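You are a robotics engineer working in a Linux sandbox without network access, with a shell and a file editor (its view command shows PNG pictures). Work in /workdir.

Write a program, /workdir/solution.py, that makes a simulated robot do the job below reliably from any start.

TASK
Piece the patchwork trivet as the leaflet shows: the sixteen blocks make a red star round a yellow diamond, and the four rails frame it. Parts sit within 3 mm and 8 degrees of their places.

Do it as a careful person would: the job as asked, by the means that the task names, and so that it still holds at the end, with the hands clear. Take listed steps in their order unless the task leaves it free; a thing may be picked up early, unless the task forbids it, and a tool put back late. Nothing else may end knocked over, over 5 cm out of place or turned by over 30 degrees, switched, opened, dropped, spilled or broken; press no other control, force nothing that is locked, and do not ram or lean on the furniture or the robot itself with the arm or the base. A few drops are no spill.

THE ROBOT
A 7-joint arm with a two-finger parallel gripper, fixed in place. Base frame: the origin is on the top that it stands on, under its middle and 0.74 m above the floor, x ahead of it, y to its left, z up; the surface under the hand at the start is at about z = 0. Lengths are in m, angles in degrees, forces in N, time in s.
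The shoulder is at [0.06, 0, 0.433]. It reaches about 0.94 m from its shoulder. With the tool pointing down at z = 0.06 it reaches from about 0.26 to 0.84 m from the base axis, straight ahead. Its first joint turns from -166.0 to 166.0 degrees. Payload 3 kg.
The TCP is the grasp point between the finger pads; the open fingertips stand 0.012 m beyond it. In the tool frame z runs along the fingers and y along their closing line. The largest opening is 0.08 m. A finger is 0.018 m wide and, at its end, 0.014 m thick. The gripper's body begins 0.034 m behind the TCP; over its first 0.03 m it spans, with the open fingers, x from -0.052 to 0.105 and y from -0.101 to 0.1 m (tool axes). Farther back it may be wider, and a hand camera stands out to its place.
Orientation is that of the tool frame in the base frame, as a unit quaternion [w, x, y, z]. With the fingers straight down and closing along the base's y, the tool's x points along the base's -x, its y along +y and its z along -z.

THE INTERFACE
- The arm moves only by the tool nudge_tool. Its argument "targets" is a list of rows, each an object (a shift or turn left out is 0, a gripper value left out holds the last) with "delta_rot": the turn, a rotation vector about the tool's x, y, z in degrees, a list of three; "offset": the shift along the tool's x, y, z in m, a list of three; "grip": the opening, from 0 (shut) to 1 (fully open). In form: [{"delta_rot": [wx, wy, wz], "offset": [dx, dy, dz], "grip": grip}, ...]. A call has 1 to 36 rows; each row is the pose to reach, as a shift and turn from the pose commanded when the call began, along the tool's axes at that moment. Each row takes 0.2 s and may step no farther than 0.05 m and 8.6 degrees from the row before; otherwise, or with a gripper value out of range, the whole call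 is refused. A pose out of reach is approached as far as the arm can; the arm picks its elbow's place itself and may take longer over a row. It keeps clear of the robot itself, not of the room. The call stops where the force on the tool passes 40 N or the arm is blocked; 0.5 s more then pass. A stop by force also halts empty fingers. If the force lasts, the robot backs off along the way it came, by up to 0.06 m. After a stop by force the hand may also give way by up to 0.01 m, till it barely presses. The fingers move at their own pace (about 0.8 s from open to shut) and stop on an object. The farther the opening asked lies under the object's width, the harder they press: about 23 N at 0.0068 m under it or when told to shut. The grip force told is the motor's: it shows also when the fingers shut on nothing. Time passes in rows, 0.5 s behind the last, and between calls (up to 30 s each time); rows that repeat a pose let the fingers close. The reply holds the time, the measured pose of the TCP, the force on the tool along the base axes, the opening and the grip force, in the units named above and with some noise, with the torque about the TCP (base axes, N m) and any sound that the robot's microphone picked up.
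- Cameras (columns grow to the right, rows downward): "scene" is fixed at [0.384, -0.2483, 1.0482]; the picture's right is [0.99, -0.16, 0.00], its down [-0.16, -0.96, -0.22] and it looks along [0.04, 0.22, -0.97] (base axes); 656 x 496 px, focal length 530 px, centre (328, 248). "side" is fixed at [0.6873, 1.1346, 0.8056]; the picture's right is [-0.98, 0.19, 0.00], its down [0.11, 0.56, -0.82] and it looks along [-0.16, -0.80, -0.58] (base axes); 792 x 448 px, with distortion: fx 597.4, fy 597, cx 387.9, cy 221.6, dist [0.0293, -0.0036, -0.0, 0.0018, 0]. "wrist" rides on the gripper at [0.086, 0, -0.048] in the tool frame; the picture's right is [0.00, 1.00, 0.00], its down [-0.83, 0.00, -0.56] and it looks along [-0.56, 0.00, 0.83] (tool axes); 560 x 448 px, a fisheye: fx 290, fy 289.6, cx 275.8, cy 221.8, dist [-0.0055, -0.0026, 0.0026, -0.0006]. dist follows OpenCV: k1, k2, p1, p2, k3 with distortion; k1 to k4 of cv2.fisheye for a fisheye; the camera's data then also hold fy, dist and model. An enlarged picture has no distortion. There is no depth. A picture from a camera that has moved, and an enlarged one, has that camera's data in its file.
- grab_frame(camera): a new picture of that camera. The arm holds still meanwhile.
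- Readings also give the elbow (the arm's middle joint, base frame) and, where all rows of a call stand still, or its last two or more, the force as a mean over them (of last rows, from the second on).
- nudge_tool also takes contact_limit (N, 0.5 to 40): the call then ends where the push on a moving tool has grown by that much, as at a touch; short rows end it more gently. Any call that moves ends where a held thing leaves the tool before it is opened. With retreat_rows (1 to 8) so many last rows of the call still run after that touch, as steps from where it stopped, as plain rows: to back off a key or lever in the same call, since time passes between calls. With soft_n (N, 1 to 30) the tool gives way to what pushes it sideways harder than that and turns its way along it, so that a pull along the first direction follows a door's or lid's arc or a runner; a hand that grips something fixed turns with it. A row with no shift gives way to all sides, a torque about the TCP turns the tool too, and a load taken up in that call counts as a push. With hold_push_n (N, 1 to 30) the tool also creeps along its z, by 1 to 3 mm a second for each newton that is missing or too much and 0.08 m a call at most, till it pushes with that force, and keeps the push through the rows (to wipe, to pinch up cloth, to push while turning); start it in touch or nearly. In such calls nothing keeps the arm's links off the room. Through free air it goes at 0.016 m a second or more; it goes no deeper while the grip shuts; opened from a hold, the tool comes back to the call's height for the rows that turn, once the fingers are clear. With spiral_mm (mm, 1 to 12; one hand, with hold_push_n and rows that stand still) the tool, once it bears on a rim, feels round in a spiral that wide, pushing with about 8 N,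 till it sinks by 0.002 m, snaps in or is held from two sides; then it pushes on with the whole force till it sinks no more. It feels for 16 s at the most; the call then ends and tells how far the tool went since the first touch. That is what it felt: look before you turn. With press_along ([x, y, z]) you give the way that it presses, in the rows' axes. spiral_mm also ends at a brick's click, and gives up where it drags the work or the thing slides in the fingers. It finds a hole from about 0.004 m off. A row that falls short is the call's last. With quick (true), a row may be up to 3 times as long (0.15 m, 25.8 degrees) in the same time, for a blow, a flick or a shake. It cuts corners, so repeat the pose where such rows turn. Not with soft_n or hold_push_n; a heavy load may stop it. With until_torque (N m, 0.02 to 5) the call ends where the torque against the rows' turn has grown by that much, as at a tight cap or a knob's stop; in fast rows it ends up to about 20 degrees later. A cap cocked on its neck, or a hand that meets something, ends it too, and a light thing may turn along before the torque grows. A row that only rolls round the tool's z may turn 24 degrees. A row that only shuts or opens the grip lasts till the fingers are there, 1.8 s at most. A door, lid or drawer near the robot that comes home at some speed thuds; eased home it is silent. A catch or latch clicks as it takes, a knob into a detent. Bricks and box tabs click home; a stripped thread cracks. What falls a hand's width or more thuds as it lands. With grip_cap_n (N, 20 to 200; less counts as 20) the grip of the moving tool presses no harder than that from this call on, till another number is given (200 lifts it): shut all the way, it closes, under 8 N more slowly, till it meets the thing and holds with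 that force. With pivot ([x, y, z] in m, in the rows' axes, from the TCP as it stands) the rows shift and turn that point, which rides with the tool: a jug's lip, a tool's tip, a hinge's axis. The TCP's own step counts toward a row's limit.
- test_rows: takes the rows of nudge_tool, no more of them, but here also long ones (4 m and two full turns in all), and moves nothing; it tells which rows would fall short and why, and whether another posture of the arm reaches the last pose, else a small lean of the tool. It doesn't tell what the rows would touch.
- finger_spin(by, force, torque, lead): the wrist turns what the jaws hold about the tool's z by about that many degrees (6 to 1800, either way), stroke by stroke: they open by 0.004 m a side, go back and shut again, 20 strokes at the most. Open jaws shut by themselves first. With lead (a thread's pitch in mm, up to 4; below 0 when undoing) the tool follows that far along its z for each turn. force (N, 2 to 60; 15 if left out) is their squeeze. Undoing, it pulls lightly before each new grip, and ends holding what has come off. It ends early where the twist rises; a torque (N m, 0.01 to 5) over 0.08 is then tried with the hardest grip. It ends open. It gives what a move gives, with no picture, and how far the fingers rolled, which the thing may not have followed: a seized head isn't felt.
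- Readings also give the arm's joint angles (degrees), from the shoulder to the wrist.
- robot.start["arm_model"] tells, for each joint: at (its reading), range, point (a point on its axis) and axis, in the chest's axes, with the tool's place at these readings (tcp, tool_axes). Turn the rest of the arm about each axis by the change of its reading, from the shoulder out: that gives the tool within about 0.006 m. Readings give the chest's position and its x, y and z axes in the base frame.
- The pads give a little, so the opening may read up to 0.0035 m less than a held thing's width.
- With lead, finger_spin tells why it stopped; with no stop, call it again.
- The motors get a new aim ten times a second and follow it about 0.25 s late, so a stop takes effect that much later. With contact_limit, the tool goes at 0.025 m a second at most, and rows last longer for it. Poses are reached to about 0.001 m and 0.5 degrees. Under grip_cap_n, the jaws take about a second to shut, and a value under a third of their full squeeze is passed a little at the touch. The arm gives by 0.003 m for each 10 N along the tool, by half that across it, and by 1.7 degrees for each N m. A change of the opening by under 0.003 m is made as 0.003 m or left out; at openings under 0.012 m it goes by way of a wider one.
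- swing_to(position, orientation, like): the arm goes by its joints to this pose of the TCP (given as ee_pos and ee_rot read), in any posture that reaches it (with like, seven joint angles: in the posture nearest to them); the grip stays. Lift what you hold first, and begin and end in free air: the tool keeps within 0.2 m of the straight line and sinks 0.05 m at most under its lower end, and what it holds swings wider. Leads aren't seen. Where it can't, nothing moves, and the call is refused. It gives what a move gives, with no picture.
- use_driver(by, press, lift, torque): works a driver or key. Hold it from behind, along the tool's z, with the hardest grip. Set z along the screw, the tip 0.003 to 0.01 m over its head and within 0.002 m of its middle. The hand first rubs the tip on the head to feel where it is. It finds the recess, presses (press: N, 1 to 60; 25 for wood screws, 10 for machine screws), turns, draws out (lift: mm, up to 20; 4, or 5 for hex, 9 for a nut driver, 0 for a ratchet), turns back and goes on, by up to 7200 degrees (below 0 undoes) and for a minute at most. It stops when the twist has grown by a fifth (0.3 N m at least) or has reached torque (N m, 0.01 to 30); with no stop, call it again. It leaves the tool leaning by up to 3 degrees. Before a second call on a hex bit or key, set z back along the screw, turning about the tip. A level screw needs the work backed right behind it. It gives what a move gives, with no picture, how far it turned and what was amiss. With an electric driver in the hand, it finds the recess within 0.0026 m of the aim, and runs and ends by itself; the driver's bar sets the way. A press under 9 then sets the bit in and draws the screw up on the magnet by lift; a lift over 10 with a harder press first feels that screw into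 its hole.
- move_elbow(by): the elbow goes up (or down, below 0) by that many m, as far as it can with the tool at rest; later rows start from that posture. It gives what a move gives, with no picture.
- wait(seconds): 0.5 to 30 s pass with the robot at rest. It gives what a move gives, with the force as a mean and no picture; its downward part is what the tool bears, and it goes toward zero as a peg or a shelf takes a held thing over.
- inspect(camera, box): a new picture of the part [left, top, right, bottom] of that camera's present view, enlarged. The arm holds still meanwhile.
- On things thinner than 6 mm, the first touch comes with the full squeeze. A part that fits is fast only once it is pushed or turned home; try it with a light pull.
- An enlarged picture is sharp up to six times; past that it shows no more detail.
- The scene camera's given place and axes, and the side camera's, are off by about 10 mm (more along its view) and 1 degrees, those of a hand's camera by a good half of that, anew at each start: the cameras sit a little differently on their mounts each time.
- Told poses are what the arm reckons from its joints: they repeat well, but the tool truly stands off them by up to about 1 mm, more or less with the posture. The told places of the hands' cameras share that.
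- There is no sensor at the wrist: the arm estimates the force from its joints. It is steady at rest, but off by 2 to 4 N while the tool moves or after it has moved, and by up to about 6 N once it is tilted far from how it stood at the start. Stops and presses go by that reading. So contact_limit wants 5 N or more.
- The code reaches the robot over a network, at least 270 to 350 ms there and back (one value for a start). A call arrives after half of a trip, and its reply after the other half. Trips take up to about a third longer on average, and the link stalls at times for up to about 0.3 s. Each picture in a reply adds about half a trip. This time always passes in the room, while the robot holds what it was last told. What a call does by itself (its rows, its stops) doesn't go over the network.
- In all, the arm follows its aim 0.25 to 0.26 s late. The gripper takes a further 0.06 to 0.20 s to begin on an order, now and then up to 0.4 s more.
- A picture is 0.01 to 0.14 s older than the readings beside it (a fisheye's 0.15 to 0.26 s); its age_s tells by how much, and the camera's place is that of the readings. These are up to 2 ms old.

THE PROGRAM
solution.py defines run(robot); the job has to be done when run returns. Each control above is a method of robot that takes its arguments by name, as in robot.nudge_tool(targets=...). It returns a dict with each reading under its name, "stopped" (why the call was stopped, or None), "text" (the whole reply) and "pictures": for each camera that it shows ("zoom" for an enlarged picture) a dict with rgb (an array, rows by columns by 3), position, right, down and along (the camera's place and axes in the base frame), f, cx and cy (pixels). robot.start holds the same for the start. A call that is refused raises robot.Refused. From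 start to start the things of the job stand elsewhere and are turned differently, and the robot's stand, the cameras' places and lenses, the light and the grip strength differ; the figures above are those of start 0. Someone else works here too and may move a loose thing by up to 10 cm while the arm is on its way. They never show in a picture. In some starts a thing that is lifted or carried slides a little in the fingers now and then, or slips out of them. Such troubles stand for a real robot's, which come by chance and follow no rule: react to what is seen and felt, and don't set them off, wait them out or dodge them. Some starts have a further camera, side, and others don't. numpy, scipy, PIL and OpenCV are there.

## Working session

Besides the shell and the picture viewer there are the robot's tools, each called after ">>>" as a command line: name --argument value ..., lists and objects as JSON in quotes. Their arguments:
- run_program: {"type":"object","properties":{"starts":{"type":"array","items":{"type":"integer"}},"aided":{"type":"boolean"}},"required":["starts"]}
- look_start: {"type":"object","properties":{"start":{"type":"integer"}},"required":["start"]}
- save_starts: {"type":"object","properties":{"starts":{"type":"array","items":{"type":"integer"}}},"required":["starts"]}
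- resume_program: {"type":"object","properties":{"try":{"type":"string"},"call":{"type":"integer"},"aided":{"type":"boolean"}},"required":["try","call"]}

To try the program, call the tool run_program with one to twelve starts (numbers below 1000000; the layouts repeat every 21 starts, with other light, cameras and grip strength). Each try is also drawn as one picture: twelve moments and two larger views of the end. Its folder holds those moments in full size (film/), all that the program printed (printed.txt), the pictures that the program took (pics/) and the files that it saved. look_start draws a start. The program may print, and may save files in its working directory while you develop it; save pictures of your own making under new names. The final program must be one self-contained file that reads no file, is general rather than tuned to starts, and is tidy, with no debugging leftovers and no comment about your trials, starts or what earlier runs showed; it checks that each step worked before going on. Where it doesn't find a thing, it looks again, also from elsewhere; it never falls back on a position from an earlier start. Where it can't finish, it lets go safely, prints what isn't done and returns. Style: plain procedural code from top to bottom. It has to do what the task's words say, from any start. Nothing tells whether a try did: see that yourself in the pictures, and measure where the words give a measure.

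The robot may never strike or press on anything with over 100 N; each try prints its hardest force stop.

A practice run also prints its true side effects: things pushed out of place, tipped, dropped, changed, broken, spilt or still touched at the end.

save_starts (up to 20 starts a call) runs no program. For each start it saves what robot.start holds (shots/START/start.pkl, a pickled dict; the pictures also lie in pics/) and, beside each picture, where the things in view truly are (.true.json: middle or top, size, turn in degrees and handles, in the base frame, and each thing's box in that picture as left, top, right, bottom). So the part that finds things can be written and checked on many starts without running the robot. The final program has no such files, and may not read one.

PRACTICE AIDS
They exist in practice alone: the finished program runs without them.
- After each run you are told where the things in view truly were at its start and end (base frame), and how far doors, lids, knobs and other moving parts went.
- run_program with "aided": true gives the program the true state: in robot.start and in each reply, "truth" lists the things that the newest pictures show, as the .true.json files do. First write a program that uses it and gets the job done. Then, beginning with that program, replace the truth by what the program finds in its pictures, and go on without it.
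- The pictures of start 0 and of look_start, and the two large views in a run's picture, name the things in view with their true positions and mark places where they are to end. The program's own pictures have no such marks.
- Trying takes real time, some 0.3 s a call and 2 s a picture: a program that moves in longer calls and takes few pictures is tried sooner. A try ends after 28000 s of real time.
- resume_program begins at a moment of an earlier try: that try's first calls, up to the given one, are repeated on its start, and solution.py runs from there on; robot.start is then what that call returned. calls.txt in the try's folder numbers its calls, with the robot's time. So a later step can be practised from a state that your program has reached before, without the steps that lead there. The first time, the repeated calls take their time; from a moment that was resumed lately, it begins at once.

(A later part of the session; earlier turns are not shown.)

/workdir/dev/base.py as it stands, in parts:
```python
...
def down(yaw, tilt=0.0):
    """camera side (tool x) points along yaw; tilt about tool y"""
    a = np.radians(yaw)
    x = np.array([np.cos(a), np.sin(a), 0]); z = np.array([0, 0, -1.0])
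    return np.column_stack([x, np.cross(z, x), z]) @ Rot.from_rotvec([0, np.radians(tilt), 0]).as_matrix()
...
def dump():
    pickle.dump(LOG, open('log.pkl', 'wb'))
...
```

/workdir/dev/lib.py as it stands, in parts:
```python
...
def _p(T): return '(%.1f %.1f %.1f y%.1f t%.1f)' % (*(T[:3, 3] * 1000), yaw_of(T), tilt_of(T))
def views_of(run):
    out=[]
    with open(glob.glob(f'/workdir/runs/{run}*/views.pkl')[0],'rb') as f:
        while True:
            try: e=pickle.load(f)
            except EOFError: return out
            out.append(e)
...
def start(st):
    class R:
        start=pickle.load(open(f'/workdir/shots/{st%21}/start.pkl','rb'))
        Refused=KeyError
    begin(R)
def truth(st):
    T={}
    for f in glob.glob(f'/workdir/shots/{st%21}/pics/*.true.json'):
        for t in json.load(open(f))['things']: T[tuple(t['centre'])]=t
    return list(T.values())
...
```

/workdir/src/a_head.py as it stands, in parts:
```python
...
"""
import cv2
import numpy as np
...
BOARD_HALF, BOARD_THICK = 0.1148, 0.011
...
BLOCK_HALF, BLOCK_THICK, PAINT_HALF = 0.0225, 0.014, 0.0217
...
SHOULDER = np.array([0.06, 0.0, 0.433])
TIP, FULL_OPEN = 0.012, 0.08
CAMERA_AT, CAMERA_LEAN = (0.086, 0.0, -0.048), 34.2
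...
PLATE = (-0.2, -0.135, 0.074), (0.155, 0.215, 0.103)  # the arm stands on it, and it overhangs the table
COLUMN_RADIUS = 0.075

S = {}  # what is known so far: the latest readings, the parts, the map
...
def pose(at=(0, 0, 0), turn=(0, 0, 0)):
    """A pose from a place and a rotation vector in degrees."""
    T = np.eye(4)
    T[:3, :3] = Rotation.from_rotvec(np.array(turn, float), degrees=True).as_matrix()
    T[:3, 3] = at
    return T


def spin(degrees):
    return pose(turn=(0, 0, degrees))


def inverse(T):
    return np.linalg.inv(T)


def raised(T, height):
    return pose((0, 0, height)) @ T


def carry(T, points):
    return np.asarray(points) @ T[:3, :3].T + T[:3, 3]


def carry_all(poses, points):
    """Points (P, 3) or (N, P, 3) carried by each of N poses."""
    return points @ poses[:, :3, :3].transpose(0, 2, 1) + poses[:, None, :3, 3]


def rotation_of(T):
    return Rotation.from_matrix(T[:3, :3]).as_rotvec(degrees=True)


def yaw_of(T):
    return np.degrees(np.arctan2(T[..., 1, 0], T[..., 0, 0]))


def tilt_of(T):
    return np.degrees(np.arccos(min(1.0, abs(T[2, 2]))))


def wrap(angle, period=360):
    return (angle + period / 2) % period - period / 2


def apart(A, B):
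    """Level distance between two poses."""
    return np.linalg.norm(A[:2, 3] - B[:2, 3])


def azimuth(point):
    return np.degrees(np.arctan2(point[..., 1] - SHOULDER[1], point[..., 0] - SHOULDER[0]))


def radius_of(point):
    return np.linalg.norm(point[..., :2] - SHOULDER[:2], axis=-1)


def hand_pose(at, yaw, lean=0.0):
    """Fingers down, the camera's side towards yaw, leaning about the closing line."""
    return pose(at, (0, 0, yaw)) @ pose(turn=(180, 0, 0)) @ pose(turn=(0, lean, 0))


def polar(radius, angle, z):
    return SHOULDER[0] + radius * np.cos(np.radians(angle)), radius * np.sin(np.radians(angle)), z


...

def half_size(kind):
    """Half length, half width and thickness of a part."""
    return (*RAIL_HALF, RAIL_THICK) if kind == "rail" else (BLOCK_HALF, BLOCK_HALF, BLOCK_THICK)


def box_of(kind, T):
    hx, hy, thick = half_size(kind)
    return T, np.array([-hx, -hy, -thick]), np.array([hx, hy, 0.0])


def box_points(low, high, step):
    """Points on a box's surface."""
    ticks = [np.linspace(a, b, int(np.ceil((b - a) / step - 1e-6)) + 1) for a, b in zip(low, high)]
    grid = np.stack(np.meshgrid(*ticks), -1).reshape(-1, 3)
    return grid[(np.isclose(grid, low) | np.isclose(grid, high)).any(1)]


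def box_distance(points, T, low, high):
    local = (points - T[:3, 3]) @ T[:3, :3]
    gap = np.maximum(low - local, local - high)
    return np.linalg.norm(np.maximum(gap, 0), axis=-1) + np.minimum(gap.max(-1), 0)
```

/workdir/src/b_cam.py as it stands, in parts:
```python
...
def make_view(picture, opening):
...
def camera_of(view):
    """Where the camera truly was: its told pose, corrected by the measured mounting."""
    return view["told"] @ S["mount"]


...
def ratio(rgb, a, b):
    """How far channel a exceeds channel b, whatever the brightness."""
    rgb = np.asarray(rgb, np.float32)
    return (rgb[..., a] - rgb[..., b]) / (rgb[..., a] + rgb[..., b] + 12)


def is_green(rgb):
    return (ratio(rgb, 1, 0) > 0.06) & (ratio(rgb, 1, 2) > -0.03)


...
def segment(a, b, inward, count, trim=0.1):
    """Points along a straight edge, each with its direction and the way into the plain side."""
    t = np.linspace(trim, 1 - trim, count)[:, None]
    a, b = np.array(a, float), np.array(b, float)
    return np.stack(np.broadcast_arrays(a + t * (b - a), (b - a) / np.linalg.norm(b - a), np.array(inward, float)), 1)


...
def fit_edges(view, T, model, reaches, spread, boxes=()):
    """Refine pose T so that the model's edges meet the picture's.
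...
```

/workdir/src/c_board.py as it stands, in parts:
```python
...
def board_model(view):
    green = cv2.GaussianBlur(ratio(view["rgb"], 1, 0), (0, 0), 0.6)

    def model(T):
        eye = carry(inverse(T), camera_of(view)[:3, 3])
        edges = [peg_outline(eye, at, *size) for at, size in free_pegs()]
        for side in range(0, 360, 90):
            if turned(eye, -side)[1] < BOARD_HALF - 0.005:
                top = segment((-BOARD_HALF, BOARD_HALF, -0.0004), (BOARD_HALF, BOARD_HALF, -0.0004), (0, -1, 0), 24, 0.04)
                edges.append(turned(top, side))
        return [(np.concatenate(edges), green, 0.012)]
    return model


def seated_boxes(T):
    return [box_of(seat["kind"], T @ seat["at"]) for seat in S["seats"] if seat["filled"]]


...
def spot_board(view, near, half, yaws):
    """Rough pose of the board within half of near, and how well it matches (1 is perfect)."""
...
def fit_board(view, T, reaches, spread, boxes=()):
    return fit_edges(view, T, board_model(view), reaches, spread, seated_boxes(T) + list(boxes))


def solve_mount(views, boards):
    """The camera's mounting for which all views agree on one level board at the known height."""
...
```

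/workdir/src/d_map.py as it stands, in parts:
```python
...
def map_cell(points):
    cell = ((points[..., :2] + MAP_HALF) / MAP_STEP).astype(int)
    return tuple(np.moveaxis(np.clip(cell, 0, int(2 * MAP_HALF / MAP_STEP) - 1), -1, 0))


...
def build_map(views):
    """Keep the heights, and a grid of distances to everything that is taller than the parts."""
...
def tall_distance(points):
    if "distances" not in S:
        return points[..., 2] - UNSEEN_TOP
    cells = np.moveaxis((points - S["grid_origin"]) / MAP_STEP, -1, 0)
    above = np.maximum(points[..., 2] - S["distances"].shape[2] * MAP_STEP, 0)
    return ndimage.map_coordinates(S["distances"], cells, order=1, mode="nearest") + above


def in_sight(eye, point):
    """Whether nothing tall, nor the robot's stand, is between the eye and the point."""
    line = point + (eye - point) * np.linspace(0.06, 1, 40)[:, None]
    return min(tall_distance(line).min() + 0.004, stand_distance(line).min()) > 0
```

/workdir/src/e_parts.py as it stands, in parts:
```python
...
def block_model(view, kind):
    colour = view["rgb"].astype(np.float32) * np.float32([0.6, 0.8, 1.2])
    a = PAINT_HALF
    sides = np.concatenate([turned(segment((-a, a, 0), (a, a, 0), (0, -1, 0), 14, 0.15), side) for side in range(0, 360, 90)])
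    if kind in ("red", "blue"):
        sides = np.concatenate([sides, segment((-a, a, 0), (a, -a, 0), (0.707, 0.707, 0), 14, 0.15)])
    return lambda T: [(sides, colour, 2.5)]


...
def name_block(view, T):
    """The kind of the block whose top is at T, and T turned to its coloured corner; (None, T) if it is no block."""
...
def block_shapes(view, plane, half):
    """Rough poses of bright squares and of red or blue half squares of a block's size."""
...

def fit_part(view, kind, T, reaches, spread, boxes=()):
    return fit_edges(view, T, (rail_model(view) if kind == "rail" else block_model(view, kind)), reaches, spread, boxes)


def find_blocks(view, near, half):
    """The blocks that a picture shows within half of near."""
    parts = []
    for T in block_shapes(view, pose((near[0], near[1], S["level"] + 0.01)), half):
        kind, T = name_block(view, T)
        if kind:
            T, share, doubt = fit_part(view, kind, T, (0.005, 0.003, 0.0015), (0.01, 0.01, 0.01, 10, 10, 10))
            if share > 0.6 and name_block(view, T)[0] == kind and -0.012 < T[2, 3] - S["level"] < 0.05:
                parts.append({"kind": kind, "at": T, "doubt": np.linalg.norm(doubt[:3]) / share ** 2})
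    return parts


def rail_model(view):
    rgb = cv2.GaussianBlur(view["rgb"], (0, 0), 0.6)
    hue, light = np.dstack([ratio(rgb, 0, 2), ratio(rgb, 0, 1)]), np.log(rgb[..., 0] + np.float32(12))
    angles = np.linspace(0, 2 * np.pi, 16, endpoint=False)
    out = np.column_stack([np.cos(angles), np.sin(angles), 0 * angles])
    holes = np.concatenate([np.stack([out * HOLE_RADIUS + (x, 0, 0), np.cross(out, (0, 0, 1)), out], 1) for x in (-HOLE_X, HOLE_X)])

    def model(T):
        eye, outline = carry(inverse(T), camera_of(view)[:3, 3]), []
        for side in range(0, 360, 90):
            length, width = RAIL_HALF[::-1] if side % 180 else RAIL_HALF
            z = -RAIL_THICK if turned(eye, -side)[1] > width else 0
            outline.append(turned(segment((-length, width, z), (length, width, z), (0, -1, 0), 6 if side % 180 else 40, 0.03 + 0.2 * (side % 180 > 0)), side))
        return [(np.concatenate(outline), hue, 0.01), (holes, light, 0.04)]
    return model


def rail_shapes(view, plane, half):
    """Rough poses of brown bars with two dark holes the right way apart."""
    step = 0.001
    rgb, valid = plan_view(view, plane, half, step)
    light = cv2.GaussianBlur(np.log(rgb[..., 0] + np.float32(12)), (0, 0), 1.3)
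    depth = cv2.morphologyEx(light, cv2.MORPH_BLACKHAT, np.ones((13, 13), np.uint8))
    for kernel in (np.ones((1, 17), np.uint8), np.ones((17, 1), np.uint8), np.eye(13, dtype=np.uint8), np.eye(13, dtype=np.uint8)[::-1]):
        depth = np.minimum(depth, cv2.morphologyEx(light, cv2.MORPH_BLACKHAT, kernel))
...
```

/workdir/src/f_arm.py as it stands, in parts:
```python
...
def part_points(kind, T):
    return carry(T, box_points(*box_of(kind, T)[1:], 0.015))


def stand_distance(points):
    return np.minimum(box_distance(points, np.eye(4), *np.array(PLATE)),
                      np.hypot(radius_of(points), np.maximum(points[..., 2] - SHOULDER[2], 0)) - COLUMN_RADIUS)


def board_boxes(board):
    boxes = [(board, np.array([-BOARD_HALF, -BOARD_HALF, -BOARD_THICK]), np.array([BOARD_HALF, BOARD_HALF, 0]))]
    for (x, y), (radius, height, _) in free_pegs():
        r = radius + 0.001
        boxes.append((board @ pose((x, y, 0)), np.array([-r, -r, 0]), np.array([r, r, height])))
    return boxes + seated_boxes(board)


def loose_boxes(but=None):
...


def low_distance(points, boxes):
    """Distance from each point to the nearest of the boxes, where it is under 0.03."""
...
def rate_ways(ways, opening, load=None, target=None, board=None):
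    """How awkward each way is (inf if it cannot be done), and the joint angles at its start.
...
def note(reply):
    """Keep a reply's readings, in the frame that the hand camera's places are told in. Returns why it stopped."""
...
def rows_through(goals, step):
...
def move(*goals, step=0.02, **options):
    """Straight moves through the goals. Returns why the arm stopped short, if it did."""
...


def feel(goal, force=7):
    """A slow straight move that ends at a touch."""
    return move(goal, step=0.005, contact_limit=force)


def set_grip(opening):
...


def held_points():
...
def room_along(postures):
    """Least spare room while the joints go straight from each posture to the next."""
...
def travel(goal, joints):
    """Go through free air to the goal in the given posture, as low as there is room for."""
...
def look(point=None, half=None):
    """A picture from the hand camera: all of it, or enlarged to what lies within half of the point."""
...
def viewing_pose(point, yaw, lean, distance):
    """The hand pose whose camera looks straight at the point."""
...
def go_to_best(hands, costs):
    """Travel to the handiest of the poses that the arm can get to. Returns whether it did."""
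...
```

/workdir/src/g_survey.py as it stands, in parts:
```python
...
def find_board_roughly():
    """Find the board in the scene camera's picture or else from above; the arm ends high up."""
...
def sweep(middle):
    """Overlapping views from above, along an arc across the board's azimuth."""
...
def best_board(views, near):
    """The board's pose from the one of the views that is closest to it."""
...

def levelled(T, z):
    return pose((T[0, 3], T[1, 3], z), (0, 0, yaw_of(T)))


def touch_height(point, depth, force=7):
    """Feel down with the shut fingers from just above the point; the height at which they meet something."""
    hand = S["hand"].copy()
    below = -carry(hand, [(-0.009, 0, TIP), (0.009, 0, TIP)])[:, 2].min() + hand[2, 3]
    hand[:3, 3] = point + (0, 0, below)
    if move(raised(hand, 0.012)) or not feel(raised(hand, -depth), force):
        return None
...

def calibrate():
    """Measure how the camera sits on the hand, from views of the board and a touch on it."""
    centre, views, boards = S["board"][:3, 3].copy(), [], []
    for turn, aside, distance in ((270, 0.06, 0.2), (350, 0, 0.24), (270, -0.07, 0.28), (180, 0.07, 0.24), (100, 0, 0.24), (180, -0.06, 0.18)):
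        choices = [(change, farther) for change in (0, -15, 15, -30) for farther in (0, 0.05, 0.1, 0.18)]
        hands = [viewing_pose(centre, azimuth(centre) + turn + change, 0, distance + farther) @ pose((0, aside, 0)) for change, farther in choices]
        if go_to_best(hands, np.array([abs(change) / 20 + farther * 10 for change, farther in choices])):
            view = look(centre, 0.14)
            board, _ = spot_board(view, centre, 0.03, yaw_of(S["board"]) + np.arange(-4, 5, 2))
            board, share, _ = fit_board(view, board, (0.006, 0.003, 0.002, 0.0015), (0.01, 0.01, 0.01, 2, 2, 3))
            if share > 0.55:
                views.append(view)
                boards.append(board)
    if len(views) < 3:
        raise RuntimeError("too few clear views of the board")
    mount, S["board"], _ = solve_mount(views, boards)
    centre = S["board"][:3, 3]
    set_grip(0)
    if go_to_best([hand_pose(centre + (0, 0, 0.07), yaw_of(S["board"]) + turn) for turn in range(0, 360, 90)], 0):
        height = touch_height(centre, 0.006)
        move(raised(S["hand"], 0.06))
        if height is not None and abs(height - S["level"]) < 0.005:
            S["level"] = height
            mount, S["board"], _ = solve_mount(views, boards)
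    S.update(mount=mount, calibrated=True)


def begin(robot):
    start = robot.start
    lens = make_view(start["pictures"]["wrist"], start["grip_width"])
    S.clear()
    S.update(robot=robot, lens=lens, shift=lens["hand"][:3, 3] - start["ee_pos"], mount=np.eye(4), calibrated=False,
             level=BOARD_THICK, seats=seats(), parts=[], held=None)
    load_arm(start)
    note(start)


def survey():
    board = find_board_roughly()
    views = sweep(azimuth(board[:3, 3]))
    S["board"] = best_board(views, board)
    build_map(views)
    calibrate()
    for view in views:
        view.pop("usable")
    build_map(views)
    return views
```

View /workdir/tmp/a.png

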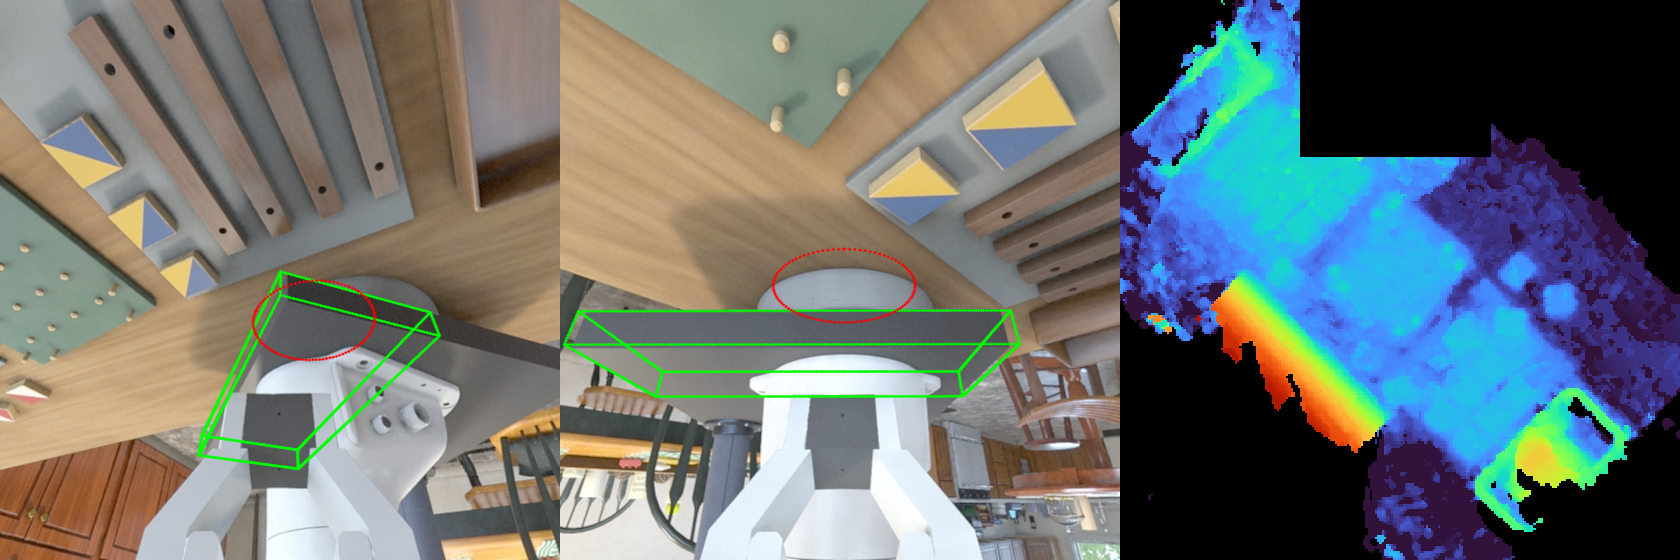

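```bash
cd /workdir; python - <<'E'
import re
s=open('src/a_head.py').read()
s=s.replace("COLUMN_RADIUS = 0.075\n","COLUMN_RADIUS, PEDESTAL_RADIUS = 0.075, 0.115\n")
s=s.replace('''def half_size(kind):''','''def levelled(T, z):
    return pose((T[0, 3], T[1, 3], z), (0, 0, yaw_of(T)))


def like_turns(kind):
    """The turns after which a part looks the same."""
    return {"cream": (0, 90, 180, 270), "rail": (0, 180)}.get(kind, (0,))


def half_size(kind):''')
open('src/a_head.py','w').write(s)
s=open('src/f_arm.py').read()
s=s.replace('''    return np.minimum(box_distance(points, np.eye(4), *np.array(PLATE)),
                      np.hypot(radius_of(points), np.maximum(points[..., 2] - SHOULDER[2], 0)) - COLUMN_RADIUS)
''','''    column = np.hypot(radius_of(points), np.maximum(points[..., 2] - SHOULDER[2], 0)) - COLUMN_RADIUS
    pedestal = np.maximum(np.linalg.norm(points[..., :2], axis=-1) - PEDESTAL_RADIUS, points[..., 2] - PLATE[0][2])
    return np.minimum.reduce([box_distance(points, np.eye(4), *np.array(PLATE)), column, pedestal])
''')
open('src/f_arm.py','w').write(s)

s=open('src/c_board.py').read()
s=s.replace('''    green = cv2.GaussianBlur(ratio(view["rgb"], 1, 0), (0, 0), 0.6)
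''','''    green = cv2.GaussianBlur(ratio(view["rgb"], 1, 0), (0, 0), 0.6)
    seam = segment((-PAINT_HALF, PAINT_HALF, 0), (PAINT_HALF, -PAINT_HALF, 0), (0.707, 0.707, 0), 6, 0.2)
    seams = [seam @ seat["at"][:3, :3].T + [seat["at"][:3, 3], (0, 0, 0), (0, 0, 0)]
             for seat in S["seats"] if seat["filled"] and seat["kind"] in ("red", "blue")]
    seams = [(np.concatenate(seams), colours_of(view), 2.5)] if seams else []
''')
s=s.replace("return [(np.concatenate(edges), green, 0.012)]","return [(np.concatenate(edges), green, 0.012)] + seams")
s=s.replace('''    return fit_edges(view, T, board_model(view), reaches, spread, seated_boxes(T) + list(boxes))
''','''    seated = [(at, low, high - (0, 0, 0.001)) for at, low, high in seated_boxes(T)]
    return fit_edges(view, T, board_model(view), reaches, spread, seated + list(boxes))
''')
open('src/c_board.py','w').write(s)
s=open('src/b_cam.py').read()
s=s.replace('''def is_green(rgb):''','''def colours_of(view):
    """The picture, weighted so that paint stands out against bare wood."""
    return view["rgb"].astype(np.float32) * np.float32([0.6, 0.8, 1.2])


def is_green(rgb):''')
open('src/b_cam.py','w').write(s)
s=open('src/e_parts.py').read()
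s=s.replace('''    colour = view["rgb"].astype(np.float32) * np.float32([0.6, 0.8, 1.2])
''','''    colour = colours_of(view)
''')
i=s.index('def fit_part('); j=s.index('def rail_model(')
s=s[:i]+s[j:]+'''def fit_part(view, kind, T, reaches, spread, boxes=()):
    return fit_edges(view, T, (rail_model(view) if kind == "rail" else block_model(view, kind)), reaches, spread, boxes)


def measure_part(view, kind, T):
    """The part of this kind near T as the picture shows it, or None if it is not there."""
    eye = camera_of(view)[:3, 3]
    close = np.linalg.norm(eye - T[:3, 3]) < 0.3
    lean = (3, 3) if kind == "rail" else (10, 10)
    T, share, doubt = fit_part(view, kind, T, (0.005, 0.003, 0.0015), (0.01, 0.01, 0.01 if close else 0.002, *lean, 10))
    if share < 0.6 or not -0.008 < T[2, 3] - S["level"] < 0.05 or not in_sight(eye, T[:3, 3]):
        return None
    if kind != "rail":
        name, T = name_block(view, T)
        if name != kind:
            return None
    return {"kind": kind, "at": T, "doubt": np.linalg.norm(doubt[:3]) / share ** 2, "eye": eye}


def find_parts(view, near, half):
    """The blocks and rails that a picture shows within half of near, seated ones apart."""
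    plane = pose((near[0], near[1], S["level"] + 0.01))
    guesses = [name_block(view, T) for T in block_shapes(view, plane, half)]
    guesses += [("rail", T) for T in rail_shapes(view, plane, half + 0.08)]
    parts = []
    for kind, T in guesses:
        part = kind and measure_part(view, kind, T)
        if part and not is_seated(part) and all(apart(part["at"], other["at"]) > 0.012 for other in parts):
            parts.append(part)
    return parts


def is_seated(part):
    local = inverse(S["board"]) @ part["at"]
    return any(seat["filled"] and seat["kind"] == part["kind"] and np.linalg.norm((local - seat["at"])[:3, 3]) < 0.011
               for seat in S["seats"])


def agreed_parts(sightings):
    """The parts that several views agree on, each where their lines of sight meet."""
    parts = []
    for best in sorted(sightings, key=lambda part: part["doubt"]):
        same = [part for part in sightings if part["kind"] == best["kind"] and apart(part["at"], best["at"]) < 0.016]
        if len(same) < 2 or any(apart(best["at"], part["at"]) < 0.02 for part in parts):
            continue
        weight = np.diag([0, 0, 0.03])
        total = weight @ (0, 0, S["level"] + 0.009)
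        for part in same:
            ray = part["at"][:3, 3] - part["eye"]
            across = np.eye(3) - np.outer(ray, ray) / (ray @ ray)
            weight, total = weight + across, total + across @ part["eye"]
        at = pose(np.linalg.solve(weight, total), (0, 0, yaw_of(best["at"])))
        parts.append({"kind": best["kind"], "at": at, "doubt": 0.01})
    return parts


def remember(sightings):
    """Add the sightings to the list of loose parts, or bring its entries up to date."""
    for seen in sightings:
        known = [part for part in S["parts"] if apart(part["at"], seen["at"]) < 0.018]
        if not known:
            S["parts"].append(seen)
        elif seen["doubt"] < 2 * known[0]["doubt"] or apart(known[0]["at"], seen["at"]) > 0.005:
            known[0].update(seen)


def forget(part):
    S["parts"] = [other for other in S["parts"] if other is not part]


'''
open('src/e_parts.py','w').write(s)

s=open('src/g_survey.py').read()
i=s.index('def levelled('); j=s.index('def calibrate(')
s=s[:i]+'''def tip_height(hand):
    """Height of the fingertips' lowest edge."""
    return carry(hand, [(-0.009, 0, TIP), (0.009, 0, TIP)])[:, 2].min()


def touch_down(lowest, force=7):
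    """Feel straight down, the fingertips going no lower than given. The height at which they touch, or None."""
    touched = feel(raised(S["hand"], lowest - tip_height(S["hand"])), force)
    return tip_height(S["hand"]) if touched else None


'''+s[j:]
s=s.replace("centre + (0, 0, 0.07), yaw_of","centre + (0, 0, 0.05), yaw_of").replace("height = touch_height(centre, 0.006)","height = touch_down(S[\"level\"] - 0.008)")
i=s.index('def survey(')
s=s[:i]+'''def face_leaflet():
    """Turn the board's frame so that its top is the side on which the leaflet stands."""
    frames = [S["board"] @ spin(turn) for turn in range(0, 360, 90)]
    beyond = [(x, 0.27, 0.12) for x in (-0.06, 0, 0.06)]
    S["board"] = S["home"] = min(frames, key=lambda T: tall_distance(carry(T, beyond)).mean())


def list_parts(views):
    S["parts"] = agreed_parts([part for view in views for part in find_parts(view, view["told"][:3, 3], 0.5)])


def survey():
    """Map the table, calibrate the camera and list the loose parts."""
    board = find_board_roughly()
    views = sweep(azimuth(board[:3, 3]))
    S["board"] = best_board(views, board)
    build_map(views)
    calibrate()
    for view in views:
        view.pop("usable", None)
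    build_map(views)
    face_leaflet()
    list_parts(views)


# ---------------------------------------------------------------- looking again

def view_from_above(point, distance, half, unlike=None):
    """A picture of what lies round the point, from the handiest side (another than the yaw unlike), or None."""
    choices = [(yaw, lean, farther) for yaw in range(0, 360, 30) for lean in (0, 20) for farther in (0, 0.08)]
    hands = np.array([viewing_pose(point, yaw, lean, distance + farther) for yaw, lean, farther in choices])
    costs = np.array([(20 - lean) / 60 + farther * 10 for _, lean, farther in choices])
    costs += [0 if in_sight(carry(hand, CAMERA_AT), point) else 5 for hand in hands]
    if unlike is not None:
        costs += 3 * (abs(wrap(yaw_of(hands) - unlike)) < 60)
    return look(point, half) if go_to_best(hands, costs) else None


def held_boxes(view):
    return [box_of(S["held"]["kind"], view["hand"] @ S["held"]["at"])] if S["held"] else []


def board_is_there(view):
    """Check the board's pose against a picture, and take up small changes."""
    board, share, _ = fit_board(view, S["board"], (0.003, 0.0015), (0.0006, 0.0006, 0.0002, 0.05, 0.05, 0.25), held_boxes(view))
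    if share < 0.55 or apart(board, S["board"]) > 0.002:
        return False
    S["board"] = levelled(board, S["level"])
    return True


def find_board_again():
    """Look for the board from above until two pictures in a row agree on it."""
    yaw, sure = None, False
    for attempt in range(6):
        view = view_from_above(S["board"][:3, 3], 0.22 if sure else 0.28, 0.16 if sure else 0.26, yaw)
        if view is None:
            break
        yaw = yaw_of(view["hand"])
        if sure and board_is_there(view):
            return
        board, score = spot_board(view, S["board"][:3, 3], 0.13, yaw_of(S["board"]) + np.arange(-36, 37, 3))
        board, share, _ = fit_board(view, board, (0.007, 0.004, 0.002, 0.0015), (0.006, 0.006, 0.0003, 0.1, 0.1, 3), held_boxes(view))
        sure = score > 0.4 and share > 0.55
        if sure:
            S["board"] = levelled(board, S["level"])
    raise RuntimeError("the board is lost")


def search_near(point, kind):
    """Look round a point, from up to three sides, until a new part of this kind turns up."""
    point, yaw = np.array([point[0], point[1], S["level"]]), None
    before = sum(part["kind"] == kind for part in S["parts"])
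    for distance in (0.26, 0.22, 0.28):
        view = view_from_above(point, distance, 0.24 if kind == "rail" else 0.17, yaw)
        if view is not None:
            yaw = yaw_of(view["hand"])
            remember(find_parts(view, point, 0.2))
        if sum(part["kind"] == kind for part in S["parts"]) > before:
            return


def search_everywhere(kind):
    """Sweep the table anew, then look more closely at the board and round the robot's stand."""
    find_board_again()
    centre = S["board"][:3, 3]
    list_parts(sweep(azimuth(centre)))
    for point in [centre] + [polar(0.24, azimuth(centre) + angle, 0) for angle in (-55, -20, -85, 30)]:
        if not any(part["kind"] == kind for part in S["parts"]):
            search_near(point, kind)


'''
s=s.replace("parts=[], held=None)","parts=[], held=None, shunned=[])")
open('src/g_survey.py','w').write(s)
E
cat > src/h_job.py <<'E'
# ---------------------------------------------------------------- picking

def grasp(turn, along, lean, depth):
    """A hand pose in a part's frame: the fingertips' lowest edge is depth under its top and along from its middle."""
    hand = hand_pose((0, 0, 0), 0, lean)
    edge = carry(hand, (-0.009 * np.clip(lean / 30, -1, 1), 0, TIP))
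    return spin(turn) @ pose((along - edge[0], 0, -depth - tip_height(hand))) @ hand


def fine_grasps(kind):
    """Shallow grasps, from which a part can be let down beside its neighbours: poses and costs, by turn and variant."""
    turns, shifts = ((0, 180), (0, -0.02, 0.02, -0.04, 0.04, -0.06, 0.06)) if kind == "rail" else ((0, 90, 180, 270), (0, -0.009, 0.009))
    variants = [(along, lean) for along in shifts for lean in (0, -12, 12, 25, 40)]
    hands = [[grasp(turn, along, lean, 0.005 if lean else 0.004) for along, lean in variants] for turn in turns]
    return np.array(hands), np.array([[abs(along) / max(shifts) + abs(lean) / 8 for along, lean in variants]] * len(turns))


def coarse_grasps(kind):
    """Deep grasps at any lean, and for blocks at any turn, to bring a part out of an awkward place."""
    turns, shifts = ((0, 180), np.arange(-0.08, 0.09, 0.02)) if kind == "rail" else (range(0, 360, 15), (0, -0.008, 0.008))
    choices = [(turn, along, lean) for turn in turns for along in shifts for lean in (0, -12, 15, 30, 40, 50, 60)]
    hands = [grasp(turn, along, lean, 0.01 if lean > 20 else 0.007) for turn, along, lean in choices]
    costs = [1.5 * (turn % 45 > 0) + 1.0 * (turn % 90 > 0) + 0.5 * abs(along) / max(shifts) + abs(lean) / 60 for turn, along, lean in choices]
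    return np.array(hands), np.array(costs)


def grip_widths(kind, hands):
    """How wide a part is along the closing line, for hand poses in its frame."""
    return 2 * np.abs(hands[:, :2, 1]) @ half_size(kind)[:2]


def plan_pick(part, grasps, costs):
    """The best way to take the part with one of the grasps, or None."""
    kind, at = part["kind"], part["at"]
    if tilt_of(at) < 2.5:
        at = levelled(at, at[2, 3])
    grasps, costs = grasps[np.isfinite(costs)], costs[np.isfinite(costs)]
    hands, widths = at @ grasps, grip_widths(kind, grasps)
    load = carry_all(inverse(grasps), part_points(kind, np.eye(4)))
    outward = pose(np.array(polar(0.06, azimuth(at[:3, 3]), 0.038)) - (SHOULDER[0], 0, 0))
    hovers = ((0, raised(hands, 0.055)), (0.4, outward @ hands), (0.5, raised(hands, 0.025) @ pose((0, 0, -0.05))))
    for shunned in S["shunned"]:
        costs = costs + 2.5 * ((np.abs(hands - shunned)[:, :3, 3].max(1) < 0.012) & (np.abs(hands - shunned)[:, :3, :3].max((1, 2)) < 0.15))
    best = None
    for (hover_cost, hover), (gap_cost, gap) in itertools.product(hovers, ((0, 0.012), (0.6, 0.006))):
        worth = np.flatnonzero(costs + hover_cost + gap_cost < (best["cost"] if best else np.inf))
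        if not len(worth):
            continue
        ways = np.stack([hover, raised(hands, 0.02), hands], 1)[worth]
        awkward, joints = rate_ways(ways, widths[worth] + gap, load[worth], part)
        total = awkward + costs[worth] + hover_cost + gap_cost + np.abs(joints - S["joints"]).max(1) / 300
        k = total.argmin()
        if total[k] < (best["cost"] if best else np.inf):
            best = {"cost": total[k], "way": ways[k], "joints": joints[k], "width": widths[worth[k]], "gap": gap}
    return best


def nearly_at(hand):
    step = inverse(S["hand"]) @ hand
    return np.linalg.norm(step[:3, 3]) < 0.025 and np.linalg.norm(rotation_of(step)) < 22


def in_reach(way):
    return "would fall short" not in S["robot"].test_rows(targets=rows_through(way, 0.02))


def look_at_part(part):
    """Measure the part and its neighbours from close by. Returns whether it is where it was thought to be."""
    kind, point = part["kind"], part["at"][:3, 3]
    view = look(point, 0.13 if kind == "rail" else 0.075)
    sightings = find_parts(view, point, 0.09)
    own = [seen for seen in sightings if seen["kind"] == kind and apart(seen["at"], part["at"]) < 0.018]
    own = own[0] if own else measure_part(view, kind, part["at"])
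    remember(sightings)
    if own:
        part.update(own)
    return bool(own)


def holding():
    return S["opening"] > 0.012


def pick(part, grasps, costs):
    """Take the part, looking at it last from just above. Returns whether the hand now holds it."""
    kind, looked = part["kind"], False
    for attempt in range(5):
        plan = plan_pick(part, grasps, costs)
        if plan is None:
            return False
        if not nearly_at(plan["way"][0]):
            S["shunned"].append(plan["way"][-1])
            travel(plan["way"][0], plan["joints"])
            S["shunned"].pop()
            looked = False
        if abs(S["opening"] - plan["width"] - plan["gap"]) > 0.002:
            set_grip(plan["width"] + plan["gap"])
        if looked and in_reach(plan["way"]):
            break
        if looked:
            S["shunned"].append(plan["way"][-1])
        elif not look_at_part(part):
            S["shunned"].append(plan["way"][-1])
            forget(part)
            search_near(part["at"][:3, 3], kind)
            return False
        looked = True
    else:
        return False
    hover, low, hand = plan["way"]
    blocked = move(hover, low) or feel(hand) and S["hand"][2, 3] > hand[2, 3] + 0.0015
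    if not blocked:
        set_grip(0)
    held = {"kind": kind, "at": inverse(S["hand"]) @ part["at"]}
    if not blocked and 2 * half_size(kind)[1] - 0.004 < S["opening"] < plan["width"] + 0.003:
        if not move(low, hover, step=0.012) and holding():
            forget(part)
            S["held"] = held
            return True
    S["shunned"].append(hand)
    set_grip(plan["width"] + plan["gap"])
    move(low, hover)
    forget(part)
    search_near(part["at"][:3, 3], kind)
    return False


def check_held(view):
    """Measure how the part now lies in the fingers. Returns whether the picture showed it clearly."""
    held = S["held"]
    across = abs(held["at"][1, 1]) > 0.7
    spread = (0.003, 0.0004, 0.002, 0.8, 5, 0.8) if across else (0.0004, 0.003, 0.002, 5, 0.8, 0.8)
    slips = [(0, 0, 0)] + list(itertools.product((0, -0.006, 0.006, -0.012, 0.012), (0, 0.003), (0, -12, 12, -24, 24)))
    best = 0, None
    for x, z, pitch in slips:
        guess = view["hand"] @ pose((x, 0, z + 0.01), (0, pitch, 0)) @ pose((0, 0, -0.01)) @ held["at"]
        T, share, _ = fit_part(view, held["kind"], guess, (0.003, 0.002, 0.001), spread)
        best = max(best, (share, T), key=lambda fit: fit[0])
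        if share > 0.85:
            break
    if best[0] > 0.6:
        held["at"] = inverse(view["hand"]) @ best[1]
    return best[0] > 0.6


# ---------------------------------------------------------------- setting a part aside, to take it anew

def flat_height(points):
    """For each set of points: the height of the mapped surface under them if it is all flat and low, else nan."""
    heights = S["heights"][map_cell(points)]
    least, low, middle, high, most = np.percentile(heights, (0, 10, 50, 90, 100), axis=-1)
    return np.where((least > -0.015) & (most < 0.018) & (high - low < 0.007), middle, np.nan)


def set_aside():
    """Put the held part down where there is room on all sides."""
    kind, in_hand = S["held"]["kind"], S["held"]["at"]
    hx, hy, thick = half_size(kind)
    now = S["hand"] @ in_hand
    ticks = np.arange(-0.4, 0.41, 0.025)
    spots = np.stack(np.meshgrid(ticks, ticks, [0]), -1).reshape(-1, 3) + S["board"][:3, 3]
    spots = spots[(radius_of(spots) > 0.31) & (radius_of(spots) < 0.66)]
    turns = range(-90, 91, 30)
    places = np.array([pose(spot, (0, 0, yaw_of(now) + azimuth(spot) - azimuth(now[:3, 3]) + turn)) for spot in spots for turn in turns])
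    around = carry_all(places, box_points((-hx - 0.022, -hy - 0.022, 0), (hx + 0.022, hy + 0.022, 0), 0.012))
    floors = flat_height(around)
    room = np.minimum(low_distance(around, board_boxes(S["board"]) + loose_boxes()), tall_distance(around) - 0.05).min(1)
    places[:, 2, 3] = floors + thick
    costs = np.linalg.norm(places[:, :2, 3] - S["board"][:2, 3], axis=1) * 3 + abs(radius_of(places[:, :3, 3]) - 0.45) * 4
    costs += np.tile(np.abs(turns), len(spots)) / 150 + np.linalg.norm(places[:, :2, 3] - now[:2, 3], axis=1) * 2
    free = np.flatnonzero(np.isfinite(floors) & (room > 0.004))
    free = free[np.argsort(costs[free])[:250]]
    hands = places[free] @ inverse(in_hand)
    ways = np.stack([raised(hands, 0.05), raised(hands, 0.012), raised(hands, 0.003)], 1)
    awkward, joints = rate_ways(ways, S["opening"], held_points())
    total = awkward + costs[free]
    for k in np.argsort(total)[:3]:
        if not np.isfinite(total[k]):
            break
        travel(ways[k, 0], joints[k])
        if not move(ways[k, 1]) and feel(raised(hands[k], -0.008), 5) and holding():
            at = S["hand"] @ in_hand
            set_grip(S["opening"] + 0.012)
            S["held"] = None
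            S["parts"].append({"kind": kind, "at": levelled(at, at[2, 3]), "doubt": 0.01})
            move(ways[k, 0])
            return
        move(ways[k, 0])
    raise RuntimeError("no room to set the part down")


# ---------------------------------------------------------------- seating a part

def seating_ways(seat, board, grasps):
    """For hand poses in the part's frame: the ways down to where the fingertips just clear the neighbours' tops."""
    ways = []
    for hand in board @ seat["at"] @ grasps:
        depth = board[2, 3] + seat["at"][2, 3] - tip_height(hand)
        ways.append([raised(hand, height) for height in (0.036, 0.019, max(depth, 0) + 0.0008)])
    return np.array(ways)


def rate_seating(seat, board, grasps):
    load = carry_all(inverse(grasps), part_points(seat["kind"], np.eye(4)))
    return rate_ways(seating_ways(seat, board, grasps), grip_widths(seat["kind"], grasps) + 0.006, load, board=board)


def seating_costs(seat, board):
    """The fine grasps, each with what it costs to seat the part with it."""
    grasps, costs = fine_grasps(seat["kind"])
    costs = costs + rate_seating(seat, board, grasps.reshape(-1, 4, 4))[0].reshape(costs.shape)
    if len(like_turns(seat["kind"])) > 1:
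        costs[:] = costs.min(0)
    return grasps.reshape(-1, 4, 4), costs.ravel()


def slide_board(shift):
    """Press on the board's middle with the shut fingers and draw it along the table."""
    inner = [seat["at"][:3, 3] for seat in S["seats"] if seat["filled"] and seat["kind"] == "blue"]
    point = carry(S["board"], np.mean(inner, axis=0) if inner else (0, 0, 0))
    set_grip(0)
    hands = np.array([hand_pose(point + (0, 0, TIP + 0.001), yaw_of(S["board"]) + turn) for turn in range(0, 360, 90)])
    awkward, joints = rate_ways(np.stack([raised(hands, 0.045), hands, raised(pose(shift) @ hands, 0.02)], 1), 0)
    best = awkward.argmin()
    if not np.isfinite(awkward[best]):
        raise RuntimeError("the board cannot be slid")
    travel(raised(hands[best], 0.045), joints[best])
    if touch_down(point[2] - 0.005) is not None:
        rows = rows_through([pose(shift) @ S["hand"]], 0.004)
        note(S["robot"].nudge_tool(targets=[{"offset": [0, 0, 0]}] * 6 + rows + rows[-1:] * 4, hold_push_n=20))
        S["board"] = pose(shift) @ S["board"]
    move(raised(S["hand"], 0.05))
    set_grip(FULL_OPEN)
    find_board_again()


def make_room(seat, cost_now):
    """Slide the board a little if that gives the hand room at the seat; it stays within 45 mm of where it stood."""
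    rim = box_points((-BOARD_HALF, -BOARD_HALF, 0), (BOARD_HALF, BOARD_HALF, 0), 0.01)
    best = cost_now - 1, None
    for length, angle in itertools.product((0.02, 0.032, 0.043), range(0, 360, 30)):
        shift = carry(S["home"] @ spin(angle), (length, 0, 0)) - S["board"][:3, 3]
        board = pose(shift) @ S["board"]
        points = carry(board, rim)
        if min(low_distance(points, loose_boxes()).min(), tall_distance(points).min() + 0.003, stand_distance(points).min()) < 0.002:
            continue
        new = np.abs(carry(inverse(S["home"]), points)[:, :2]).max(1) > BOARD_HALF + 0.012
        in_the_way = (S["heights"][map_cell(points[new])] > 0.006).sum()
        cost = seating_costs(seat, board)[1].min() + 15 * np.linalg.norm(shift) + min(in_the_way / 8, 3)
        best = min(best, (cost, shift), key=lambda option: option[0])
    if best[1] is not None:
        slide_board(best[1])


def fetch(seat):
    """Take a part for the seat. One that cannot be taken suitably is first moved to where it can."""
    kind = seat["kind"]
    grasps, costs = seating_costs(seat, S["board"])
    if costs.min() > 3 and seat.setdefault("slides", 0) < 2:
        seat["slides"] += 1
        make_room(seat, costs.min())
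        grasps, costs = seating_costs(seat, S["board"])
    if not np.isfinite(costs.min()):
        raise RuntimeError("the hand has no room at the seat")
    if not any(part["kind"] == kind for part in S["parts"]):
        search_everywhere(kind)
    parts = sorted((part for part in S["parts"] if part["kind"] == kind), key=lambda part: apart(part["at"], S["board"]))
    if not parts:
        raise RuntimeError("no such part is to be seen")
    costs = np.where(costs < costs.min() + 2.6, costs - costs.min(), np.inf)
    part = easiest(parts, grasps, costs, 5)
    if part:
        pick(part, grasps, costs)
        return
    crowd = [other for other in S["parts"] if any(0 < apart(other["at"], part["at"]) < 0.08 for part in parts)]
    for group in [parts] + [[other] for other in crowd]:
        grasps, costs = coarse_grasps(group[0]["kind"])
        part = easiest(group, grasps, costs, np.inf)
        if part:
            if pick(part, grasps, costs):
                set_aside()
            return
    S["parts"] = [part for part in S["parts"] if part["kind"] != kind]
    raise RuntimeError("no such part can be reached")


def easiest(parts, grasps, costs, limit):
    best = None
    for part in parts:
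        plan = plan_pick(part, grasps, costs)
        if plan and plan["cost"] < limit:
            best, limit = part, plan["cost"] - 0.3
        if limit < 1:
            break
    return best


def plan_seating(seat):
    """The best way to seat the part as it is held, and the joint angles at its start; None if there is none."""
    grasps = np.array([spin(turn) @ inverse(S["held"]["at"]) for turn in like_turns(seat["kind"])])
    awkward, joints = rate_seating(seat, S["board"], grasps)
    best = (awkward + np.abs(joints - S["joints"]).max(1) / 300).argmin()
    deep = -tip_height(grasps[best])
    if np.isfinite(awkward[best]) and 0.0005 < deep < (0.011 if seat["kind"] == "rail" else 0.0065):
        return seating_ways(seat, S["board"], grasps)[best], joints[best]
    return None


def settle_at(hand):
    """Move to the pose and correct what is left over."""
    for attempt in range(4):
        stopped = move(hand)
        if stopped:
            raise RuntimeError(stopped)
        if apart(S["hand"], hand) < 0.0005 and abs(wrap(yaw_of(S["hand"]) - yaw_of(hand))) < 0.3:
            return


def lower_onto_seat(seat):
    """Carry the part over its seat, measure both in one picture and let it down. Returns whether it got there."""
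    misses = iter(((0, 0), (0, 0), (0.001, 0), (-0.001, 0), (0, 0.001), (0, -0.001)))
    looked = False
    for attempt in range(16):
        plan = plan_seating(seat)
        if plan is None:
            return False
        way, joints = plan
        if not nearly_at(way[0]):
            travel(way[0], joints)
            looked = False
        if not looked:
            view = look(carry(S["hand"], (0.025, 0, 0.03)), 0.11)
            if not check_held(view):
                return False
            looked = board_is_there(view)
            if not looked:
                find_board_again()
            continue
        aside = next(misses, None)
        if aside is None:
            return False
        hover, low, release = pose((*aside, 0)) @ way
        settle_at(low)
        stopped = feel(raised(S["hand"], release[2, 3] - S["hand"][2, 3]), 8)
        if not holding() or not stopped or S["hand"][2, 3] < release[2, 3] + 0.001:
            return True
        move(hover)
        looked = False
    return False


def let_go_and_press(seat):
    """Let the part drop home, then press on it; the height of the touch tells whether it is seated."""
    kind, top = seat["kind"], S["level"] + seat["at"][2, 3]
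    set_grip(2 * half_size(kind)[1] + 0.007)
    S["held"] = None
    move(raised(S["hand"], 0.018))
    set_grip(0)
    height = touch_down(top - 0.005, 10)
    move(raised(S["hand"], 0.05))
    if height is None or abs(height - top) > 0.0015:
        return False
    if kind == "rail":
        at = S["board"] @ seat["at"]
        T, share, _ = fit_part(look(at[:3, 3], 0.13), kind, at, (0.004, 0.002, 0.0015), (0.002, 0.002, 0.002, 0.5, 3, 1))
        return share > 0.4 and tilt_of(T) < 2.5
    return True


def recover():
    """After trouble: get the hand up, and look for a part that it has lost."""
    lost = S["held"] if not holding() else None
    if lost:
        S["held"] = None
    where = S["hand"][:3, 3].copy()
    if room_along([S["joints"], S["joints"]]) < 0:
        move(raised(S["hand"], 0.03))
    if lost:
        set_grip(FULL_OPEN)
        search_near(where, lost["kind"])


def fill(seat):
    """Bring a part to the seat, trying again after whatever goes wrong. Returns whether it sits there."""
    for attempt in range(14):
        try:
            if S["held"] and (S["held"]["kind"] != seat["kind"] or attempt % 4 == 3):
                set_aside()
            if not S["held"]:
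                fetch(seat)
            if not S["held"]:
                continue
            if not lower_onto_seat(seat):
                set_aside()
            elif let_go_and_press(seat):
                return True
            else:
                set_grip(FULL_OPEN)
                search_near((S["board"] @ seat["at"])[:3, 3], seat["kind"])
        except (RuntimeError, S["robot"].Refused) as trouble:
            print(f"{seat['kind']}: {trouble}")
            recover()
    return False


def run(robot):
    begin(robot)
    survey()
    for number, seat in enumerate(S["seats"], 1):
        seat["filled"] = fill(seat)
        if not seat["filled"]:
            print(f"Not done: parts {number} to {len(S['seats'])} are not seated.")
            break
    set_grip(FULL_OPEN)
    view_from_above(S["board"][:3, 3], 0.26, 0.15)
E
sed -i 's/^import cv2$/import itertools\n\nimport cv2/' src/a_head.py
cat > dev/t15.py <<'E'
exec(open('dev/lib.py').read())
for run,st in (('013',0),('007_start7',7),('007_start20',20),('007_start14',14),('007_start4',4)):
    start(st)
    if run=='013':
        E_=views_of(run); views=[load(e) for e in E_[:14]]; load(E_[-1]); S['parts']=[]
    else:
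        L=pickle.load(open(f'runs/{run}/log.pkl','rb')); views=[make_view(l['pic'],.08) for l in L if l['tag']=='sweep']
        b=[t for t in truth(st) if 'board' in t['name']][0]
        S['board']=best_board(views,pose(b['centre'])); cv=[make_view(l['pic'],.08) for l in L if l['tag']=='cal']
        bs=[fit_board(v,spot_board(v,S['board'][:3,3],.03,yaw_of(S['board'])+np.arange(-4,5,2))[0],(0.006, 0.003, 0.002, 0.0015), (0.01, 0.01, 0.01, 2, 2, 3))[0] for v in cv]
        S['mount'],S['board'],_=solve_mount(cv,bs); S['calibrated']=True
        for v in views: v.pop('usable',None)
    t=time.time(); build_map(views); face_leaflet(); t1=time.time(); list_parts(views)
    print(st,_p(S['board']),round(t1-t,1),round(time.time()-t1,1),{k:sum(p['kind']==k for p in S['parts']) for k in ('red','blue','cream','rail')})
    err=[min((p['at'][:3,3]-t['centre']-(0,0,.007) for p in S['parts']),key=np.linalg.norm)*1000 for t in truth(st) if 'block' in t['name']]
    print('  err',np.mean(err,0),np.abs(err).max(0),[_p(p['at']) for p in S['parts'] if p['kind']=='rail'])
    pickle.dump({k:v for k,v in S.items() if k!='robot'},open(f'tmp/S{st}.pkl','wb'))
E
python dev/t15.py
```

```text
0 (420.5 42.6 11.1 y-127.6 t0.0) 2.8 4.0 {'red': 8, 'blue': 4, 'cream': 4, 'rail': 4}
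  err [ 0.2 -1.1 -0.4] [2.  2.1 2.5] ['(263.1 -176.8 22.9 y-44.5 t0.0)', '(155.3 -285.0 23.8 y-45.2 t0.0)', '(191.3 -249.0 23.6 y-45.3 t0.0)', '(226.8 -213.1 23.4 y-45.1 t0.0)']
7 (416.3 -55.5 11.0 y-132.4 t0.0) 2.9 4.3 {'red': 8, 'blue': 4, 'cream': 4, 'rail': 4}
  err [ 0.4 -0.7 -0.9] [1.4 2.5 2.3] ['(109.8 -312.0 22.9 y-40.8 t0.0)', '(143.4 -273.7 22.4 y-41.3 t0.0)', '(177.3 -235.4 22.7 y-41.6 t0.0)', '(233.0 -211.5 22.4 y-40.8 t0.0)']
20 (313.2 313.5 11.0 y-84.3 t0.0) 2.8 4.2 {'red': 8, 'blue': 4, 'cream': 4, 'rail': 4}
  err [ 2.2 -0.4 -0.7] [3.2 1.  1.6] ['(342.1 -112.9 21.6 y-5.6 t0.0)', '(283.6 58.4 21.8 y178.0 t0.0)', '(283.2 -43.1 22.2 y179.9 t0.0)', '(283.5 7.7 22.2 y177.3 t0.0)']
14 (403.5 -20.0 11.0 y-135.2 t0.0) 2.8 4.4 {'red': 8, 'blue': 4, 'cream': 4, 'rail': 4}
  err [ 0.7  0.8 -0.5] [1.9 2.2 1.9] ['(103.4 -308.7 23.8 y-45.1 t0.0)', '(138.8 -272.5 23.1 y-45.2 t0.0)', '(174.7 -236.2 23.5 y-45.2 t0.0)', '(209.8 -200.1 22.7 y-44.6 t0.0)']
4 (536.3 49.4 11.0 y-132.1 t0.0) 3.0 4.4 {'red': 8, 'blue': 4, 'cream': 4, 'rail': 4}
  err [-0.2  2.3 -1.6] [1.4 4.4 2.7] ['(322.2 -101.6 22.1 y-42.8 t0.0)', '(217.5 -214.1 22.7 y-43.0 t0.0)', '(252.3 -176.5 22.5 y-42.8 t0.0)', '(287.2 -139.0 22.7 y-42.9 t0.0)']
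```

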